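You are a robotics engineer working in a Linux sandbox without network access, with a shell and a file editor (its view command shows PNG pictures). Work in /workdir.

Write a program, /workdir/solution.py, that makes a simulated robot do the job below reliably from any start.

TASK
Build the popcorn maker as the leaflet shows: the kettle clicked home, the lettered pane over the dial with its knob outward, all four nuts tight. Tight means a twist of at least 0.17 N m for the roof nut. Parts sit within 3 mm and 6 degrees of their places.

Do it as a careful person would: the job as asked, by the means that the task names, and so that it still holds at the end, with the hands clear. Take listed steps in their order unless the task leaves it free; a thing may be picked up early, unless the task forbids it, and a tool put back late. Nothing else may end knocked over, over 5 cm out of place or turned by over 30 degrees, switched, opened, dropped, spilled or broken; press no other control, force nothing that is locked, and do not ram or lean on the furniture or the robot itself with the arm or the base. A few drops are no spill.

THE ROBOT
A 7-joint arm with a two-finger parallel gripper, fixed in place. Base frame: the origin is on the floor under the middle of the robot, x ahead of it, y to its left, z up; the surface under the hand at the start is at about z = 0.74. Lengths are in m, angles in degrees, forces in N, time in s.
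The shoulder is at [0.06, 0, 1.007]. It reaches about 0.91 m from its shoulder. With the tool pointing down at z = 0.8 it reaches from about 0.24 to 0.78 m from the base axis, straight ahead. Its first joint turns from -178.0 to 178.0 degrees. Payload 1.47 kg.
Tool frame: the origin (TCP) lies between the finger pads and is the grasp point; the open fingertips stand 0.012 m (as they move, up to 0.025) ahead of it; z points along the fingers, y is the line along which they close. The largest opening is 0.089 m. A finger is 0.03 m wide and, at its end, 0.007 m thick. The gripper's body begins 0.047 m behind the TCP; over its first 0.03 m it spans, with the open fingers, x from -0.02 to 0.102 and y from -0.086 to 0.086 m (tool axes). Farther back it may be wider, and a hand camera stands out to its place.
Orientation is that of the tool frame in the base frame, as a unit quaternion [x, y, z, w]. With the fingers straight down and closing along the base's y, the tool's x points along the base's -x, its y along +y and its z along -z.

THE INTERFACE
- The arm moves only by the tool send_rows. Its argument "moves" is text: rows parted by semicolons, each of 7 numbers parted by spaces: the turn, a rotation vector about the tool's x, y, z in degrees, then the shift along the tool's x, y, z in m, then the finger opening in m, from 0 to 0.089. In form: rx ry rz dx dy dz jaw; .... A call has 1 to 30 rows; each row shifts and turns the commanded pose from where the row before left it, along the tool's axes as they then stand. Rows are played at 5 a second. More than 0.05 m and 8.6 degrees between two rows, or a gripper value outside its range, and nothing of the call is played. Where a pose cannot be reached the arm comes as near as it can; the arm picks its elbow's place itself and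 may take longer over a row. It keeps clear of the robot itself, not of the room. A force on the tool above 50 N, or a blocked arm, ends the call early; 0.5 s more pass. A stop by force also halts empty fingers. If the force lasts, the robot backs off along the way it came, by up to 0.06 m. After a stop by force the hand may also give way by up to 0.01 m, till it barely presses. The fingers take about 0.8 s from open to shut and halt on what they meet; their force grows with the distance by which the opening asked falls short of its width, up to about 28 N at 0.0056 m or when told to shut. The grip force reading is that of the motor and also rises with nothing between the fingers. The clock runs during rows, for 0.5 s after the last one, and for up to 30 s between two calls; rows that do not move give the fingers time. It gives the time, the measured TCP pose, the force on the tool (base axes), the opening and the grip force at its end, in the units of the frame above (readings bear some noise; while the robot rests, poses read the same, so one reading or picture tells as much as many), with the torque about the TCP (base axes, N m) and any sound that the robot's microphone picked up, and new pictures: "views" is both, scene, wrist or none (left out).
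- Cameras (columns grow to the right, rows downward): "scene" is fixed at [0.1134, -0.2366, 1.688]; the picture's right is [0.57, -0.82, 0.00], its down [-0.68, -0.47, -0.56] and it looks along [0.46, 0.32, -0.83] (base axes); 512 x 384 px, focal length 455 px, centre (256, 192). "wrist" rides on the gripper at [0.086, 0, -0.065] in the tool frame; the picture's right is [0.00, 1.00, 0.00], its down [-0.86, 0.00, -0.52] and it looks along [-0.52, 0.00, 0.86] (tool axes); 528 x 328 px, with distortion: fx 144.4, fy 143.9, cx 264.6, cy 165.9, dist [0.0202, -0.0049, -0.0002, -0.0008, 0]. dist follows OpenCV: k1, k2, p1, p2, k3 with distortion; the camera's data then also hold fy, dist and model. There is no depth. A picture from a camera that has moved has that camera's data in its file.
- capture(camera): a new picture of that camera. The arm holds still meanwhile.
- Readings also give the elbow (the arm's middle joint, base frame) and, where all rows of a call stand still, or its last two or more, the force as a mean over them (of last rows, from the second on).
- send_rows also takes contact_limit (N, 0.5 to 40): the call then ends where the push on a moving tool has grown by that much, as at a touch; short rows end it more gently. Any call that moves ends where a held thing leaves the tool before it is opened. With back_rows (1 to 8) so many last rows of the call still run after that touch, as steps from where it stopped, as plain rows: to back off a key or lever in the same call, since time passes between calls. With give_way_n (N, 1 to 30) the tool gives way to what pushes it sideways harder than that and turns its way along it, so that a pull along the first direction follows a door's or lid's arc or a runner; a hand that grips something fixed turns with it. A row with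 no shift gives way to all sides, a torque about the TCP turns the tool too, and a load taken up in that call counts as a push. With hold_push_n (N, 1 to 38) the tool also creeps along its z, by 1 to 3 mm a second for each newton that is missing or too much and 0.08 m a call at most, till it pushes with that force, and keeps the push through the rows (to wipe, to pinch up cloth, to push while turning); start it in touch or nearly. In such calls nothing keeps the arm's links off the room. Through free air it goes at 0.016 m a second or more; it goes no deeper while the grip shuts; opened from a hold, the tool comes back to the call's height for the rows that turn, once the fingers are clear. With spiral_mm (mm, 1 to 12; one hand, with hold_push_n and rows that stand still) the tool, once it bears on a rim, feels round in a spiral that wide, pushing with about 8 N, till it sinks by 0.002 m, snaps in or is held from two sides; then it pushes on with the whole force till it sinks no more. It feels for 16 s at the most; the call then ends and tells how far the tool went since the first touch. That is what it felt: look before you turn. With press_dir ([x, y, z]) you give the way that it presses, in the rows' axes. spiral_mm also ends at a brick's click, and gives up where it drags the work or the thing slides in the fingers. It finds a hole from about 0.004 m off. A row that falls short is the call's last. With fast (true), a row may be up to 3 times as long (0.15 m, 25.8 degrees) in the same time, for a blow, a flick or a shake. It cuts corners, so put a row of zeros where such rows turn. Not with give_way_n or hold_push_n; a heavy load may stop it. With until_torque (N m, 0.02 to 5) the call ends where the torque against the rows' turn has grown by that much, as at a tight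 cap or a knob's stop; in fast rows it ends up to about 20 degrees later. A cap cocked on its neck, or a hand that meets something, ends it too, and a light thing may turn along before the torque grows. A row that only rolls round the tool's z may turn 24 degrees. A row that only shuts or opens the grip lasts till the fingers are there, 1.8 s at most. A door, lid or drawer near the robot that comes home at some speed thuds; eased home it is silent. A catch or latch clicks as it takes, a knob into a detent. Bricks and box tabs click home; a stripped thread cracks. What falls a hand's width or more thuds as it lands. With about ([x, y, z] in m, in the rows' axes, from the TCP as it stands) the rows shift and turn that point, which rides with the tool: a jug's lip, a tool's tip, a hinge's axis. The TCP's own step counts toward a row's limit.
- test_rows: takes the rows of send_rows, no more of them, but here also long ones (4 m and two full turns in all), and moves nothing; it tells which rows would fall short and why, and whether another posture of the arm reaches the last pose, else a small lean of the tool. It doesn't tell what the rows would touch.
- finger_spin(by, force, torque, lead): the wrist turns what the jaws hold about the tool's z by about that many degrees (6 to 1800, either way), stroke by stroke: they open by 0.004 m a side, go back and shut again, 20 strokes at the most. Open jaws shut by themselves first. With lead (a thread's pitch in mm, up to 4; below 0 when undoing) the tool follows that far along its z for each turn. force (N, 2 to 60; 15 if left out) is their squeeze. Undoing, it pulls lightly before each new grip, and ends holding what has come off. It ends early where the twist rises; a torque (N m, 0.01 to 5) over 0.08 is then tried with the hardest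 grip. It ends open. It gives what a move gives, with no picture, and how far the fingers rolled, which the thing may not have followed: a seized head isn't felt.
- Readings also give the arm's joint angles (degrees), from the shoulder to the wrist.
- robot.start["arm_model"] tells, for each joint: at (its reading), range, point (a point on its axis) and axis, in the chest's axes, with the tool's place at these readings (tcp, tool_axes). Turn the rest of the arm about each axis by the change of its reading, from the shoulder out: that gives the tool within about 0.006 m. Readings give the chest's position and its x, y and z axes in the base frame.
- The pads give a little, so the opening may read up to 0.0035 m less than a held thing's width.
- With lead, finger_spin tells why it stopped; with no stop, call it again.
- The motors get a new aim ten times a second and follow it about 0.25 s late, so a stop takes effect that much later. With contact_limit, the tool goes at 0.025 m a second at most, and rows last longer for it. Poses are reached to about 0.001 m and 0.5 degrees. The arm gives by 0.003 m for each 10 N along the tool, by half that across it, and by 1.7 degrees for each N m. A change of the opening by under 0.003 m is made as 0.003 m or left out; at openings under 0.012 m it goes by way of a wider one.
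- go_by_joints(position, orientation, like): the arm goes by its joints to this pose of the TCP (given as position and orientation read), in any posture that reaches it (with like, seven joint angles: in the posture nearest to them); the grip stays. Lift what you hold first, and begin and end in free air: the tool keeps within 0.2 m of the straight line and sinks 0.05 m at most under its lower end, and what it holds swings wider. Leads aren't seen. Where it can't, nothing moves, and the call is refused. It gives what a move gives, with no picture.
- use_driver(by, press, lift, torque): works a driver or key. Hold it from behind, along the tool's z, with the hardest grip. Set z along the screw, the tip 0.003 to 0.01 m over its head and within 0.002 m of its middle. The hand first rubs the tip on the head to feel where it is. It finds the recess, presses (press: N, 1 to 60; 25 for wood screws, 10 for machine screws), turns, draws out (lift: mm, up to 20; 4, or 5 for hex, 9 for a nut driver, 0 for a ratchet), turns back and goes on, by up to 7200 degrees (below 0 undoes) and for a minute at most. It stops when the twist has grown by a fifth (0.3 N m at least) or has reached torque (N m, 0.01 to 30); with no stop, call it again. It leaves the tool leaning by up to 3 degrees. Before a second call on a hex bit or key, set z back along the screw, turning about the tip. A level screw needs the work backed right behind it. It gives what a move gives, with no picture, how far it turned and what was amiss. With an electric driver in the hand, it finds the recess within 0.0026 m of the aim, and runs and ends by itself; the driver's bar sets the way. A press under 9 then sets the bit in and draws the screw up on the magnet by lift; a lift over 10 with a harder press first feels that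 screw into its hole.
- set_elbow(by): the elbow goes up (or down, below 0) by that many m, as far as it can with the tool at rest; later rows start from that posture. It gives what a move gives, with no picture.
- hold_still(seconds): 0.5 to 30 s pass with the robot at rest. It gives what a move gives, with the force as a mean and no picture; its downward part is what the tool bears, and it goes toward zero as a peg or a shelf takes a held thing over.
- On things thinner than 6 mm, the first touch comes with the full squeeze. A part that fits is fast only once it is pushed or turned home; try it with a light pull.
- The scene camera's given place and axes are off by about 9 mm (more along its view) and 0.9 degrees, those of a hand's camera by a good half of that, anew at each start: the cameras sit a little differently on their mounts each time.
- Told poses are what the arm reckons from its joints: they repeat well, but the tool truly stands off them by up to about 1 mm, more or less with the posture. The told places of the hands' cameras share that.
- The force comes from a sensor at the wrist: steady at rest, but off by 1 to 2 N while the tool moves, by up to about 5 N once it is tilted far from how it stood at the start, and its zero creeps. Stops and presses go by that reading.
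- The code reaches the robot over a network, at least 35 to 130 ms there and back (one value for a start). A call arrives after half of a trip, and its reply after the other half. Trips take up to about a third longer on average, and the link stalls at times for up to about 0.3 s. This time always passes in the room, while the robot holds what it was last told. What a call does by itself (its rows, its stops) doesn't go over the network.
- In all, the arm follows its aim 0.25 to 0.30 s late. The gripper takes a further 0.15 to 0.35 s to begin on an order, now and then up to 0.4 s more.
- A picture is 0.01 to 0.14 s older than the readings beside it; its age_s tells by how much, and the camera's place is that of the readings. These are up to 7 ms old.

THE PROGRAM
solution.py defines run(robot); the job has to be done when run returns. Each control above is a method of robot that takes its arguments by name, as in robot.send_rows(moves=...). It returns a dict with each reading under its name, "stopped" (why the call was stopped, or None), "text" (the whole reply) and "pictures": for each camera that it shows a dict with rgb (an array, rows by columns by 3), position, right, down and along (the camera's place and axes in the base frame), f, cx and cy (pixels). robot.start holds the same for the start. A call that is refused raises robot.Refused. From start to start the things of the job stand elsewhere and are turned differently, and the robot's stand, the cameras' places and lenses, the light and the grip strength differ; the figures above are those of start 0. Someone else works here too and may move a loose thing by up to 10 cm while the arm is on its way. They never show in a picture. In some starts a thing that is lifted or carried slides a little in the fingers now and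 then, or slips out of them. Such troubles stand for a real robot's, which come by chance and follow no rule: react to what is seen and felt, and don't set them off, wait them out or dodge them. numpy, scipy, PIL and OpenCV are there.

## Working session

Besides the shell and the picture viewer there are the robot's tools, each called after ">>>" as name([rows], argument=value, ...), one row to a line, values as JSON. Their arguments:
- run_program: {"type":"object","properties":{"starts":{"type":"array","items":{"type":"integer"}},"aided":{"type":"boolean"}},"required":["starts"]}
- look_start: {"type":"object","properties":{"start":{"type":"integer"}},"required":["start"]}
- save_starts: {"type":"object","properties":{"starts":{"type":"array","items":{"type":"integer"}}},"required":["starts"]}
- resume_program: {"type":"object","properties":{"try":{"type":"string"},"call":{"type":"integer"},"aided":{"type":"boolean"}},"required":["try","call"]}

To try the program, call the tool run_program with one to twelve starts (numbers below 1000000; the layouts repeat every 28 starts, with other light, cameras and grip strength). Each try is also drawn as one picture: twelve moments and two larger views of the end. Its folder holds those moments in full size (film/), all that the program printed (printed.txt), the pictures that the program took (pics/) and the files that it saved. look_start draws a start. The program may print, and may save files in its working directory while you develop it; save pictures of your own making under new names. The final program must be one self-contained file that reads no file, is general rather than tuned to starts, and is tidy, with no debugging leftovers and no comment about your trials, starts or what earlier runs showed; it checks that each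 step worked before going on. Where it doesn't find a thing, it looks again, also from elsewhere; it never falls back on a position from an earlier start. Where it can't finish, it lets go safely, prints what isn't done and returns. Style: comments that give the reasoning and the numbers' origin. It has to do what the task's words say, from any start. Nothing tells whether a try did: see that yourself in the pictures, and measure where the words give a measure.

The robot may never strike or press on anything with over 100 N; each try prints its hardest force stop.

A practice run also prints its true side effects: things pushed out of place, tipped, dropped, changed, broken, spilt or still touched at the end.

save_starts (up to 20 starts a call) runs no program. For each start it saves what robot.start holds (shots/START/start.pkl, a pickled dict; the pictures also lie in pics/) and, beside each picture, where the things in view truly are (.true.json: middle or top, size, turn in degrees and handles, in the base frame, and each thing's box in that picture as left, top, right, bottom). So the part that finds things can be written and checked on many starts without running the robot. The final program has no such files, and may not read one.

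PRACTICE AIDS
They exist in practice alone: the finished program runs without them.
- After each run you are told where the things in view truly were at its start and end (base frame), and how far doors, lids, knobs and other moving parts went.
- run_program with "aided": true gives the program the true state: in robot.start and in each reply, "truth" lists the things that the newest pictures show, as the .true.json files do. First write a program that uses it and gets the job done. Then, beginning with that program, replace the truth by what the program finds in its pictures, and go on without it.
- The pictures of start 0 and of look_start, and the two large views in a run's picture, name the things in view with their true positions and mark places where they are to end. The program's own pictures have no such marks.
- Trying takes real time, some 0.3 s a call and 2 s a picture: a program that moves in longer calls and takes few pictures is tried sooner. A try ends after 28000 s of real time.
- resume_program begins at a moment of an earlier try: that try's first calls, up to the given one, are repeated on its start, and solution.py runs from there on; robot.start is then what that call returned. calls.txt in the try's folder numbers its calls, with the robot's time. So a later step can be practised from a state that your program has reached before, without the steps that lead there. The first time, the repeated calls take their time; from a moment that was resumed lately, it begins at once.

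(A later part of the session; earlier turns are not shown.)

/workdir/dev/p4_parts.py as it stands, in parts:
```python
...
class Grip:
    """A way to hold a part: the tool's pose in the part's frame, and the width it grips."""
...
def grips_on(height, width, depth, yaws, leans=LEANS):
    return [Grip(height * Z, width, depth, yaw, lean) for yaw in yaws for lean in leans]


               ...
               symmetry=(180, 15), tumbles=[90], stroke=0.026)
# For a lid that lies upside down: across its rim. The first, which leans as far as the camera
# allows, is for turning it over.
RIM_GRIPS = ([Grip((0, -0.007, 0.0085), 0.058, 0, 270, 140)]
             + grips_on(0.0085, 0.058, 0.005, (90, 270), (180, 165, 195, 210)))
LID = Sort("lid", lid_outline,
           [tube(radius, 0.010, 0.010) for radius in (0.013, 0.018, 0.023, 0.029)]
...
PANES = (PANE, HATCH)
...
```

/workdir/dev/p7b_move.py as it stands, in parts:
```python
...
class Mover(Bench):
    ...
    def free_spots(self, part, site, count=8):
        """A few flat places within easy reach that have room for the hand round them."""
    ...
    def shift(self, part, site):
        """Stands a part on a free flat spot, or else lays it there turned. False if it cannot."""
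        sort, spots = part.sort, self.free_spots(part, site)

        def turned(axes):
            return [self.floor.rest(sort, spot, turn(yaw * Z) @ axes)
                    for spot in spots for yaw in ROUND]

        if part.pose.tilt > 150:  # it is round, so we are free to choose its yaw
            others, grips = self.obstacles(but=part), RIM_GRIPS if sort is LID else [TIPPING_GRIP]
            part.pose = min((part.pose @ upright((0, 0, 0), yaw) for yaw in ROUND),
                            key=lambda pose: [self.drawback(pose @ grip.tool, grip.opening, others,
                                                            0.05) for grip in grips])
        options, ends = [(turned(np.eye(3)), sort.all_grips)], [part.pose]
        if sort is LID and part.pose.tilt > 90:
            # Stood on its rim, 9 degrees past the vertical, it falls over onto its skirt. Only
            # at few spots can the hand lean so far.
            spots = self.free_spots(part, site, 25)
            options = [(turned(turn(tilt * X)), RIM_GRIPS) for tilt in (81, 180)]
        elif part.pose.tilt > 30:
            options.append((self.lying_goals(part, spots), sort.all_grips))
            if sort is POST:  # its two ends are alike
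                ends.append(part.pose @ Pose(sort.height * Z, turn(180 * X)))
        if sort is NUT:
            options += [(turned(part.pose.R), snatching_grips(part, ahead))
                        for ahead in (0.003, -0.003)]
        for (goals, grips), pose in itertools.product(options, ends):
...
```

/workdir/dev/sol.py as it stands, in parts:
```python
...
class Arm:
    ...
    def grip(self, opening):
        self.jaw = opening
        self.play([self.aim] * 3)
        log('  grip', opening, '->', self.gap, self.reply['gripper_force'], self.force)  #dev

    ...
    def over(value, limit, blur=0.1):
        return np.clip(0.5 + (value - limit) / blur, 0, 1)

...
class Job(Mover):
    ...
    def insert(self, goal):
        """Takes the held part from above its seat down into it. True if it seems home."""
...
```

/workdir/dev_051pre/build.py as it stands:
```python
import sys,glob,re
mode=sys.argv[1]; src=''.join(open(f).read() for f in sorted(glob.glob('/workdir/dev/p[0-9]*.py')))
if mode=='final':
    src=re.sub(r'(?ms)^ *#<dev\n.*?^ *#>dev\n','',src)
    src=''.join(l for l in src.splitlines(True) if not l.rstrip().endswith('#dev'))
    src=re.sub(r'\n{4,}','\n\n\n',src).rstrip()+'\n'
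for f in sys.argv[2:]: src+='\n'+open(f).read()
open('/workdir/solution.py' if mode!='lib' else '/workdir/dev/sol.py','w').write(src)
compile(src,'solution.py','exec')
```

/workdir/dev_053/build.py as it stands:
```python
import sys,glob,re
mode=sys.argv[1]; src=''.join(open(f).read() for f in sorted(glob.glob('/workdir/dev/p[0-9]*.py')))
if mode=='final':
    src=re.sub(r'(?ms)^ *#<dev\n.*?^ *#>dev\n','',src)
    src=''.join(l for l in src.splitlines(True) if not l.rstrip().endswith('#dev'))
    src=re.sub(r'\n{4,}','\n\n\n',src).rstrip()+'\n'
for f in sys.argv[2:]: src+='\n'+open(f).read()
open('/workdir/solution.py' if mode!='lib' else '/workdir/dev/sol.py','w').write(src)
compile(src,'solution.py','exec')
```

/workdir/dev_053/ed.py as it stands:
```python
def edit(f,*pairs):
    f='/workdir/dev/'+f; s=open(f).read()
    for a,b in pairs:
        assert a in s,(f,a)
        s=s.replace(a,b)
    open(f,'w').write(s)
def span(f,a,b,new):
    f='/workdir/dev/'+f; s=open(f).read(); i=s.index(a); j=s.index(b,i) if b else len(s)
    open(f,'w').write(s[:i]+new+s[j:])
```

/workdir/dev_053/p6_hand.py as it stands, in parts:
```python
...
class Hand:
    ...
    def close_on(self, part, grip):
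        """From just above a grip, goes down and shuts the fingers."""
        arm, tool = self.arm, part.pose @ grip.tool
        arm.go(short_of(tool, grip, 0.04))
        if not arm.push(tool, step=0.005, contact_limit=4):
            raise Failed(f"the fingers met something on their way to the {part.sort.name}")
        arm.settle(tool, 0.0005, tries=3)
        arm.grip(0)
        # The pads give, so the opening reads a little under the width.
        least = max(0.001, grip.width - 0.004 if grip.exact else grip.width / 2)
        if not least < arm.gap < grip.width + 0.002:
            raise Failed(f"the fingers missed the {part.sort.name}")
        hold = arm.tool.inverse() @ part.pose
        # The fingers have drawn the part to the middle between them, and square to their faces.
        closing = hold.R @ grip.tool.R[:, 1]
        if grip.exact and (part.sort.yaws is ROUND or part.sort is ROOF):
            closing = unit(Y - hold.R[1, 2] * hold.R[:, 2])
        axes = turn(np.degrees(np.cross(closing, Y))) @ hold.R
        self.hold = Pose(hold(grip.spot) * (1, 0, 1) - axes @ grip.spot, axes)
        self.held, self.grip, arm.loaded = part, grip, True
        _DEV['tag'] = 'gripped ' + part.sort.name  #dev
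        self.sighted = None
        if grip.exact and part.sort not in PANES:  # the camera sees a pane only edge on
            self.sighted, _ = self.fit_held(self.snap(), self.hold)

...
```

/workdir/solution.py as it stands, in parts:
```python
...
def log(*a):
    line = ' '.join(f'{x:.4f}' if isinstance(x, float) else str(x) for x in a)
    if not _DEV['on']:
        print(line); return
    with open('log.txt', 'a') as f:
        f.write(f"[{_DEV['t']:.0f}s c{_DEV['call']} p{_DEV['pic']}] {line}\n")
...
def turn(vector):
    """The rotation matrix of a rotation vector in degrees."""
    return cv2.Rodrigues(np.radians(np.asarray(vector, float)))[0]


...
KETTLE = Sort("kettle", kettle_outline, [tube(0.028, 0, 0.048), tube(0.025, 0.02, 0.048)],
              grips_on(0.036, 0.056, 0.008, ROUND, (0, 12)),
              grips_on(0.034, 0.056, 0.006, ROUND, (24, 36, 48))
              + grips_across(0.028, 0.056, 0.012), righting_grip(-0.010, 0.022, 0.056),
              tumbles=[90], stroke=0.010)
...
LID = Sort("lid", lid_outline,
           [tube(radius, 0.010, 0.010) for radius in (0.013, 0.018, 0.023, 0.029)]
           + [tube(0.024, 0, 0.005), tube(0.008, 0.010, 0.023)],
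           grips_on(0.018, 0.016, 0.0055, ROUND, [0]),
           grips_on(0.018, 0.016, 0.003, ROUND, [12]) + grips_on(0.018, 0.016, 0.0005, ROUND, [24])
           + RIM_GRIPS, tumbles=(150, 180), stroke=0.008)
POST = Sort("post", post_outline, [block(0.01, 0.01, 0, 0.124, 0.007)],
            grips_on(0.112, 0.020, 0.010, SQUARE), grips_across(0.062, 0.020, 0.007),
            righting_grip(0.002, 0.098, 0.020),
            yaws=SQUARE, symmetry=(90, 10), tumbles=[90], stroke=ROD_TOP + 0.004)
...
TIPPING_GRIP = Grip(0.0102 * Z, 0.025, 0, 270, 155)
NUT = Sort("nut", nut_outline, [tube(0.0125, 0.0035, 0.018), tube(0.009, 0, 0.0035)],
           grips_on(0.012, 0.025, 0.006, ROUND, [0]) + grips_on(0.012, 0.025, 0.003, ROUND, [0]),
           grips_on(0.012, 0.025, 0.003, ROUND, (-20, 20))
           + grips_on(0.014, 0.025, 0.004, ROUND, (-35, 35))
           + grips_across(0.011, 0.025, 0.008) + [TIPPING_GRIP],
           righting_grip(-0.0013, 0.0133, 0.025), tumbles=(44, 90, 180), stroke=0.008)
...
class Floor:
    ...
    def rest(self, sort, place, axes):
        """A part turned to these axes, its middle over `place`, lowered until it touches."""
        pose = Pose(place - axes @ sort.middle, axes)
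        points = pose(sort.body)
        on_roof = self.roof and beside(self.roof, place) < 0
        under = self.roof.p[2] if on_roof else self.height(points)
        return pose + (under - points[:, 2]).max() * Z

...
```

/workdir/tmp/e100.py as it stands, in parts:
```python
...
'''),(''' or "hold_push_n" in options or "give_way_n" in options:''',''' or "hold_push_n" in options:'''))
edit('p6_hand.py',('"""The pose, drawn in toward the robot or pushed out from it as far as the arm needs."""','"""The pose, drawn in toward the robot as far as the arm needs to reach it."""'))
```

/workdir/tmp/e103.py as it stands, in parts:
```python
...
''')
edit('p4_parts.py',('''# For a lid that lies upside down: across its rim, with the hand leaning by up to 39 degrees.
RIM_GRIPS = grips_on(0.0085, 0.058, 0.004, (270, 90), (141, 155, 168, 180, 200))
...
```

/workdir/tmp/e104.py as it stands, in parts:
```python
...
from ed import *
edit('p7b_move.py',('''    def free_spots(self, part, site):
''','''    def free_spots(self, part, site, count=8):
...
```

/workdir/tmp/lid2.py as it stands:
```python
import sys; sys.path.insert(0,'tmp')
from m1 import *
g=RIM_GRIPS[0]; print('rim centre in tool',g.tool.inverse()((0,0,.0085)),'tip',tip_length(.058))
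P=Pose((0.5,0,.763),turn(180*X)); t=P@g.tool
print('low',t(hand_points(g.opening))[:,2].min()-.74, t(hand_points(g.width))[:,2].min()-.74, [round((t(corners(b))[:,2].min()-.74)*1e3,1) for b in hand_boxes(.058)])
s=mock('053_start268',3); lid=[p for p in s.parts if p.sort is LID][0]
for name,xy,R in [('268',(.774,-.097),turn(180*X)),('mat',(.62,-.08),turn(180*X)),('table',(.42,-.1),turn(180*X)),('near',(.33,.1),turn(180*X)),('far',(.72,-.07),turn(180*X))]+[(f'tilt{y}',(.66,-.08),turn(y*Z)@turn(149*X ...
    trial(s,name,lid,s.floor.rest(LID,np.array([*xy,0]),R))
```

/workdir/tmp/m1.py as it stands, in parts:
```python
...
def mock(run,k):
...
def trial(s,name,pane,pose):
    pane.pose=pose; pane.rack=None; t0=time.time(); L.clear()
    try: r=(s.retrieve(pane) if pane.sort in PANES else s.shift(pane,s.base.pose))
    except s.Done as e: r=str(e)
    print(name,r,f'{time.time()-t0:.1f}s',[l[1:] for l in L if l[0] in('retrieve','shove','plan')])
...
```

View /workdir/tmp/m.png

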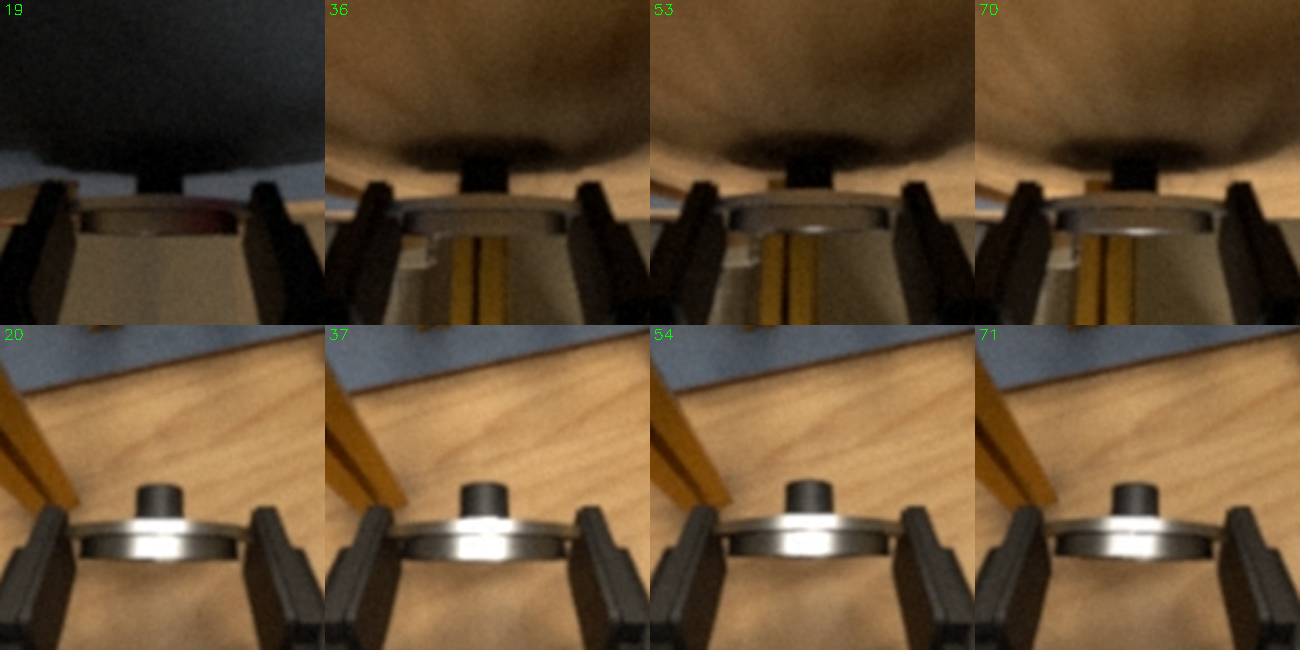

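```bash
cd /workdir && cat > tmp/e105.py <<'EOF'
import sys; sys.path.insert(0,'dev')
from ed import *
edit('p4_parts.py',('''# For a lid that lies upside down: across its rim. The first, which leans as far as the camera
# allows, is for turning it over.
RIM_GRIPS = ([Grip((0, -0.007, 0.0085), 0.058, 0, 270, 140)]
             + grips_on(0.0085, 0.058, 0.005, (90, 270), (180, 165, 195, 210)))
''','''# A lid that lies upside down is taken across its rim; to turn it over, with the hand leaning
# as far as the camera allows.
TURNING_GRIP = Grip((0, -0.007, 0.0085), 0.058, 0, 270, 140)
RIM_GRIPS = [TURNING_GRIP, *grips_on(0.0085, 0.058, 0.005, (90, 270), (180, 165, 195, 210))]
'''))
edit('p6_hand.py',('''        if grip.exact and part.sort not in PANES:  # the camera sees a pane only edge on
''','''        edge_on = part.sort in PANES or grip is TURNING_GRIP  # so the camera cannot follow it
        if grip.exact and not edge_on:
'''))
EOF
python3 tmp/e105.py; sed -n '258,440p' dev/p5_find.py
```

```text
def toward_dial(views, base):
    """The base's pose with its x axis toward the dial, which has a pale label on the red."""
    label = line((0.082, -0.05, -0.028), (0.082, 0.03, -0.028), 12)[:, :3]
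    plain = []
    for quarter in QUARTERS:
        face = base @ quarter
        plain.append(max([colour_at([view], face(label), "red")
                          for view in facing(views, face, label[6], 0.2)
                          if view.shows(view.project(face(label))).mean() > 0.8], default=0.6))
    log('  dial', np.round(plain, 2))  #dev
    # A face that no picture shows counts as the dial's if the other three are plain.
    order = np.argsort(plain)
    if plain[order[1]] - plain[order[0]] < 0.2:
        raise Failed("the dial was not found")
    return base @ QUARTERS[order[0]]


def knob_sides(views, pose):
    """How red it is where a pane's knob would be, in front of it and behind; it glints on top."""
    rim = KNOB + [(-0.004, -0.001, 0), (0.004, -0.001, 0)]
    return [colour_at(views, (pose @ side)(rim), "red") for side in QUARTERS[::2]]


def pane_in(views, rack):
    """The pane that stands in a rack, or None."""
    results = []
    for sort in PANES:
        # The slot lets a pane lean by some degrees, and slide a little.
        shifts = np.outer(np.arange(-0.004, 0.005, 0.002), rack.R[:, 0])
        poses = [rack @ Pose(R=turn(lean * X)) for lean in np.arange(-6, 7)]
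        scores = np.array([likeness(views, sort.outline, pose, shifts) for pose in poses])
        lean, shift = np.unravel_index(scores.argmax(), scores.shape)
        pose = poses[lean] + shifts[shift]
        pose, _ = fit_pose(views, sort.outline, pose, (0.002, 0.0005, 0, 1, 0, 1), about=pose)
        front = [view for side in QUARTERS[1::2]
                 for view in facing(views, pose @ side, 0.109 * Z, 0.25)]
        band = pose(line((-0.04, 0, 0.110), (0.04, 0, 0.110), 12)[:, :3])
        red = colour_at(front, band, "red")
        # A side pane has a red band. The lettered one has a red knob, along its y axis.
        knob = knob_sides(views, pose)
        marked = red if sort is PANE else (1 - red) * min(1, 2 * max(knob))
        results.append((likeness(views, sort.outline, pose)[0] * marked,
                        Part(sort, pose @ QUARTERS[2 * np.argmax(knob)])))
    score, pane = min(results, key=by_score)
    log('   pane', pane.pose, [round(float(r[0]), 2) for r in results], np.round(knob, 2))  #dev
    return pane if score > 0.3 else None


def patches(part, name, eye):
    """The corners of a known part's flat patches of red or of cream that face an eye."""
    sort, boxes = part.sort, []
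    if sort in PANES and (name == BANDS[sort][0] or sort is HATCH):  # its letters are red
        boxes = [corners([(-0.053, -0.003, low - 0.002), (0.053, 0.003, high + 0.002)])
                 for low, high in BANDS[sort][1]]
    elif sort is BASE and name == "red":
        boxes = [quarter(corners([(0.08, -0.084, -DECK), (0.085, 0.084, 0)]))
                 for quarter in QUARTERS if (part.pose @ quarter).inverse()(eye)[0] > 0.08]
    elif sort is BASE:
        boxes = [corners([(-0.084, -0.084, -0.004), (0.084, 0.084, 0)])]
    elif sort is RACK and name == "cream":
        boxes = [sort.body]
    elif sort is ROOF:
        boxes = [corners([(-0.085, -0.085, 0), (0.085, 0.085, 0.012)])]
    return [part.pose(box) for box in boxes]


def band_poses(views, sort, low, high, hidden):
    """Poses of a pane, best first, at which its bands cover their colour between two corners.

    hidden(eye) gives patches to leave out. Random poses are hung on spots that have the colour
    in all pictures, and the best of them are shaken, ever more gently. Also gives the function
    that rates such poses.
    """
    name, bands = BANDS[sort]
    rng, maps = np.random.default_rng(0), []
    for view in views:
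        free = view.free.copy()
        for patch in hidden(view.camera.p):
            view.hide(patch, free)
        maps.append(np.dstack([colour(view.rgb, name) * free, free]).astype(np.float32))

    def tint(points):
        seen = sum(view.sample(view.project(points), image, cv2.INTER_LINEAR)
                   for view, image in zip(views, maps))
        return seen[..., 0] / (seen[..., 1] + 0.7)  # what few pictures show counts for less

    middle = np.mean(bands[0]) * Z
    inside, margin = ([(x, 0, z) for x in np.linspace(inset - 0.0516, 0.0516 - inset, 6)
                       for a, b in bands for z in (a + inset, b - inset)]
                      for inset in (0.003, -0.005))

    def rate(places, axes):
        seen = tint(places[:, None] + (inside + margin - middle) @ axes.transpose(0, 2, 1))
        return seen[:, :len(inside)].mean(1) - 0.7 * seen[:, len(inside):].mean(1)

    spots = rng.uniform(low, high, (700, 700, 3))
    spots = spots.reshape(-1, 3)[np.argsort(-tint(spots).ravel())[:800]]
    axes = Rotation.from_quat(rng.normal(size=(20000, 4))).as_matrix()
    places = rng.choice(spots, 20000) + axes[:, :, 0] * rng.uniform(-0.04, 0.04, (20000, 1))
    best = np.argsort(-rate(places, axes))[:60]
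    for size in np.geomspace(1, 0.04, 14):
        # A band fixes all but the roll about its own length, so that is shaken most.
        shakes = rng.normal(size=(60, 60, 6)) * size * (0.012, 0.006, 0.006, 50, 8, 8)
        shakes[:, 0] = 0
        places = np.vstack(places[best, None] + shakes[..., :3] @ axes[best].transpose(0, 2, 1))
        turns = Rotation.from_rotvec(np.vstack(shakes[..., 3:]), degrees=True).as_matrix()
        axes = np.repeat(axes[best], 60, 0) @ turns
        scores = rate(places, axes)
        best = scores.reshape(60, 60).argmax(1) + 60 * np.arange(60)
    # One band alone does not tell to which side of it the pane lies.
    poses = [Pose(places[each], axes[each] @ turn(flip * X)) @ Pose(-middle)
             for each in best[np.argsort(-scores[best])] for flip in (0, 180)]
    return poses, lambda pose: max(0, rate(pose(middle)[None], pose.R[None])[0])


def stray_pane(views, sort, low, high, hidden):
    """The best match, and its score, for a pane that lies anyhow between two corners."""
    poses, cover = band_poses(views, sort, low, high, hidden)
    outline, results, tried = functools.partial(sheet_outline, BANDS[sort][1]), [], []
    for pose in poses:
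        middle = pose(sort.middle)
        if (len(tried) == 10 or pose(sort.body)[:, 2].min() < TABLE - 0.015
                or any(np.linalg.norm(middle - other) < 0.012 for other in tried)):
            continue
        tried.append(middle)
        for reaches in ((5, 4, 3, 2), (2, 1.5, 1.2)):
            pose = max((pose @ spin for spin in SPINS), key=cover)  # it is all but square
            shifts = np.outer(np.arange(-0.012, 0.0121, 0.001), pose.R[:, 0])
            pose = pose + shifts[likeness(views, outline, pose, shifts).argmax()]
            pose, _ = fit_pose(views, outline, pose, (0.003, 0.003, 0.003, 5, 5, 5), reaches,
                               about=Pose(middle))
        knob = knob_sides(views, pose)
        score = np.sqrt(cover(pose) * max(0, likeness(views, outline, pose)[0]))
        if sort is HATCH:
            score *= min(1, 0.6 + max(knob))
        elif pose.tilt > 90:  # its two ends are alike
            pose = pose @ SPINS[2]
        # A knob that is not seen is under the pane, through which it looks dull.
        side = np.argmax(knob - 0.15 * pose.R[2, 1] * np.array([1, -1]))
        results.append((score, Part(sort, pose @ QUARTERS[2 * side])))
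    log('   stray', sort.name, [round(float(r[0]), 2) for r in sorted(results, key=by_score)])  #dev
    return min(results, key=by_score, default=(0, None))


def settled_pane(views, pane):
    """The score and the pose of a pane that was let go on a corner, and has settled in its slot.

    It is found by its edges alone, since an upright band is in the shade and loses its colour.
    """
    outline, middle = functools.partial(sheet_outline, BANDS[pane.sort][1]), pane.middle()
    along, guesses = unit(np.cross(pane.pose.R[:, 1], Z)), []
    shifts = [x * along + z * Z for x in spread(-0.02, 0.02, 0.002)
              for z in spread(-0.016, 0.004, 0.002)]
    for swing, lean in itertools.product(range(-16, 17, 2), spread(-5, 5, 2.5)):
        pose = Pose(middle, pane.pose.R @ turn(swing * Y)) @ Pose(-pane.sort.middle)
        pose = moved(pose, np.append(np.zeros(3), lean * along), Pose(middle).at_height(MAT))
        scores = likeness(views, outline, pose, shifts)
        guesses.append((scores.max(), pose + shifts[scores.argmax()]))
    pose, _ = fit_pose(views, outline, min(guesses, key=by_score)[1],
                       (0.002, 0.002, 0.002, 2, 2, 2), about=Pose(middle))
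    return likeness(views, outline, pose)[0], Part(pane.sort, pose)


def leaflet_points(survey, floor):
    """Points on the leaflet, which stands behind the mat, 0.26 m high and leaning back."""
    xs, ys = survey.field[:, 0, 0], survey.field[0, :, 1]
    behind = xs > floor.pose.p[0] + floor.HALF[0] + 0.008
    paper = survey.layer("pale", TABLE)[behind] > 0.5
    feet = np.where(paper[:40].mean(0) > 0.35, xs[behind][paper.argmax(0)], np.nan)
    if np.isnan(feet).all():
        return np.zeros((0, 3))
    foot = np.nanmedian(feet)
    ys = ys[ndimage.uniform_filter1d((np.abs(feet - foot) < 0.015) * 1.0, 21) > 0.5]
    if len(ys) == 0:
        return np.zeros((0, 3))
    log('  leaflet', foot, ys.min(), ys.max())  #dev
    return np.array([(foot + 0.5 * z, y, TABLE + z) for z in spread(0, 0.26, 0.01)
                     for y in spread(ys.min() - 0.01, ys.max() + 0.01, 0.01)])
```

```bash
cd /workdir && cat > tmp/e106.py <<'EOF'
import sys; sys.path.insert(0,'dev')
from ed import *
edit('p7b_move.py',('''        sort, spots = part.sort, self.free_spots(part, site)
''','''        sort, upturned_lid = part.sort, part.sort is LID and part.pose.tilt > 90
        # Only at few spots can the hand lean far enough to turn a lid over.
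        spots = self.free_spots(part, site, 25 if upturned_lid else 8)
'''),('''        if sort is LID and part.pose.tilt > 90:
            # Stood on its rim, 9 degrees past the vertical, it falls over onto its skirt. Only
            # at few spots can the hand lean so far.
            spots = self.free_spots(part, site, 25)
''','''        if upturned_lid:
            # Stood on its rim, 9 degrees past the vertical, it topples onto its skirt.
'''),('RIM_GRIPS if sort is LID else [TIPPING_GRIP]','RIM_GRIPS if upturned_lid else [TIPPING_GRIP]'))
EOF
python3 tmp/e106.py; python3 dev/build.py lib; python3 tmp/lid2.py | cut -c1-60; cat > tmp/nut5.py <<'EOF'
import sys; sys.path.insert(0,'tmp')
from m1 import *
s=mock('053_start262',13); nut=[p for p in s.parts if p.sort is NUT][0]
for t in (0,44,90,180):
    trial(s,f'nut{t}',nut,s.floor.rest(NUT,np.array([.45,-.08,0]),turn(30*Z)@turn(t*X)))
s=mock('053_start262',4); post=[p for p in s.parts if p.sort is POST][0]
trial(s,'post',post,s.floor.rest(POST,np.array([.42,.25,0]),turn(30*Z)@turn(90*X)))
s=mock('053_start262',1); k=[p for p in s.parts if p.sort is KETTLE][0]
trial(s,'kettle',k,s.floor.rest(KETTLE,np.array([.42,-.15,0]),turn(30*Z)@turn(90*X)))
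EOF
python3 tmp/nut5.py | cut -c1-250; python3 dev/build.py final; awk 'length>100' solution.py; python3 - <<'EOF'
import ast,re,collections
src=open('/workdir/solution.py').read(); t=ast.parse(src)
names=collections.Counter(re.findall(r'[A-Za-z_]\w*',src))
for n in ast.walk(t):
    if isinstance(n,(ast.FunctionDef,ast.ClassDef)) and names[n.name]<2: print('unused def',n.name)
    if isinstance(n,ast.Name) and isinstance(n.ctx,ast.Store) and names[n.id]<2: print('unused name',n.id)
    if isinstance(n,ast.Attribute) and isinstance(n.ctx,ast.Store) and names[n.attr]<2: print('unused attr',n.attr)
print([w for w in ('log(','dbg','_DEV','open(','pickle','truth','#dev') if w in src.replace('np.log(','')])
print(re.findall(r'\n\n\n\n',src), len(src.splitlines()))
EOF
grep -n -i "trial\|earlier\|start [0-9]\|run [0-9]" solution.py; tail -42 solution.py
```

```text
rim centre in tool [0.0054 0.     0.0167] tip 0.021234753829
low 0.0020958190874326155 0.0020958190874326155 [np.float64(
268 pick 2.2s [('lid', <0.7740 -0.0970 0.7630 yaw 15.0 tilt 
mat pick 1.5s [('lid', <0.6200 -0.0800 0.7710 yaw -75.0 tilt
table pick 1.0s [('lid', <0.4200 -0.1000 0.7630 yaw 15.0 til
near pick 0.9s [('lid', <0.3300 0.1000 0.7630 yaw 135.0 tilt
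far pick 1.0s [('lid', <0.7200 -0.0700 0.7710 yaw -60.0 tilt
tilt0 pick 0.9s [('lid', <0.6600 -0.0741 0.7718 yaw 0.0 tilt
tilt60 pick 0.6s [('lid', <0.6549 -0.0770 0.7718 yaw 60.0 ti
tilt120 pick 0.6s [('lid', <0.6549 -0.0830 0.7718 yaw 120.0 
tilt180 pick 0.6s [('lid', <0.6600 -0.0859 0.7718 yaw 180.0 
tilt240 pick 1.6s [('lid', <0.6651 -0.0830 0.7718 yaw -120.0
tilt300 pick 0.6s [('lid', <0.6651 -0.0770 0.7718 yaw -60.0 
nut0 pick 2.0s [('nut', <0.4501 -0.0799 0.7400 yaw 30.0 tilt 0.0>, np.float64(1.0), (<0.4501 -0.0799 0.7739 yaw 60.0 tilt 180.0>, <0.4200 -0.3501 0.7739 yaw -45.0 tilt 180.0>))]
nut44 pick 5.1s [('nut', <0.4470 -0.0745 0.7462 yaw 30.0 tilt 44.0>, inf, None), ('nut', <0.4470 -0.0745 0.7462 yaw 30.0 tilt 44.0>, inf, None), ('nut', <0.4470 -0.0745 0.7462 yaw 30.0 tilt 44.0>, np.float64(2.13), (<0.4473 -0.0847 0.7703 yaw -120.0 
nut90 pick 3.7s [('nut', <0.4456 -0.0721 0.7524 yaw 30.0 tilt 90.0>, inf, None), ('nut', <0.4456 -0.0721 0.7524 yaw 30.0 tilt 90.0>, inf, None), ('nut', <0.4456 -0.0721 0.7524 yaw 30.0 tilt 90.0>, np.float64(2.13), (<0.4473 -0.0847 0.7703 yaw -120.0 
nut180 pick 0.8s [('nut', <0.4501 -0.0799 0.7580 yaw -30.0 tilt 180.0>, inf, None), ('nut', <0.4501 -0.0799 0.7580 yaw -30.0 tilt 180.0>, np.float64(6.59), (<0.4449 -0.0890 0.7704 yaw -120.0 tilt 155.0>, <0.4303 -0.2753 0.7700 yaw -124.6 tilt 130.0>)
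post pick 0.4s [('post', <0.3890 0.3037 0.7500 yaw 30.0 tilt 90.0>, inf, None), ('post', <0.4510 0.1963 0.7500 yaw 30.0 tilt 90.0>, inf, None), ('post', <0.3890 0.3037 0.7500 yaw 30.0 tilt 90.0>, np.float64(0.43), (<0.4200 0.2500 0.7680 yaw 120.0 til
kettle pick 0.6s [('kettle', <0.4080 -0.1292 0.7680 yaw 30.0 tilt 90.0>, np.float64(9.17), (<0.4277 -0.1692 0.7792 yaw -46.9 tilt 135.9>, <0.4371 -0.2388 0.7844 yaw -75.0 tilt 132.0>))]
unused def __matmul__
unused def __call__
unused def __add__
[]
[] 2516
            except Failed:
                # Whatever is below, it is better set on that than dropped.
                arm.loaded, self.lost = False, True
                arm.push(arm.aim.at_height(TABLE + 0.03), step=0.005, contact_limit=3)
        if self.held and self.held.sort in PANES:  # it lies somewhere below
            self.held.pose = upright(arm.tool.p * (1, 1, 0) + MAT * Z)
            self.held.rack, self.held.certainty = None, 0.0
        self.held, arm.loaded = None, False
        arm.grip(min(OPEN, arm.gap + 0.008))
        arm.push(arm.aim + 0.03 * Z, step=0.005, contact_limit=10)
        self.withdraw()

    def attempt(self, step, *arguments):
        """Tries a step a few times, looking afresh after each mishap."""
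        for again in range(6):
            try:
                if again:
                    self.let_go()
                if self.lost or again > 1:
                    self.survey()
                step(*arguments)
                return True
            except self.mishaps as mishap:
                print(f"Mishap: {mishap}.")
        return False


def run(robot):
    job = Job(robot)
    left = [(sort, list(seats)) for sort, seats in STEPS]
    if job.attempt(job.prepare):
        while left and job.attempt(job.build_in, *left[0]):
            left = [(sort, vacant) for sort, vacant in left if vacant]
    try:
        job.let_go()
    except job.mishaps as mishap:
        print(f"The hand may not be clear: {mishap}.")
    if left:
        missing = ", ".join(f"{len(seats)} {sort.name}" for sort, seats in left)
        print(f"Not built in: {missing}.")
    else:
        print("The popcorn maker is built.")
```

```bash
cd /workdir && cp solution.py solution_055.py && rm -rf dev_055 && cp -r dev dev_055 && md5sum solution.py
```

```text
5f776c1e466b0120584dcde3af57330e  solution.py
```

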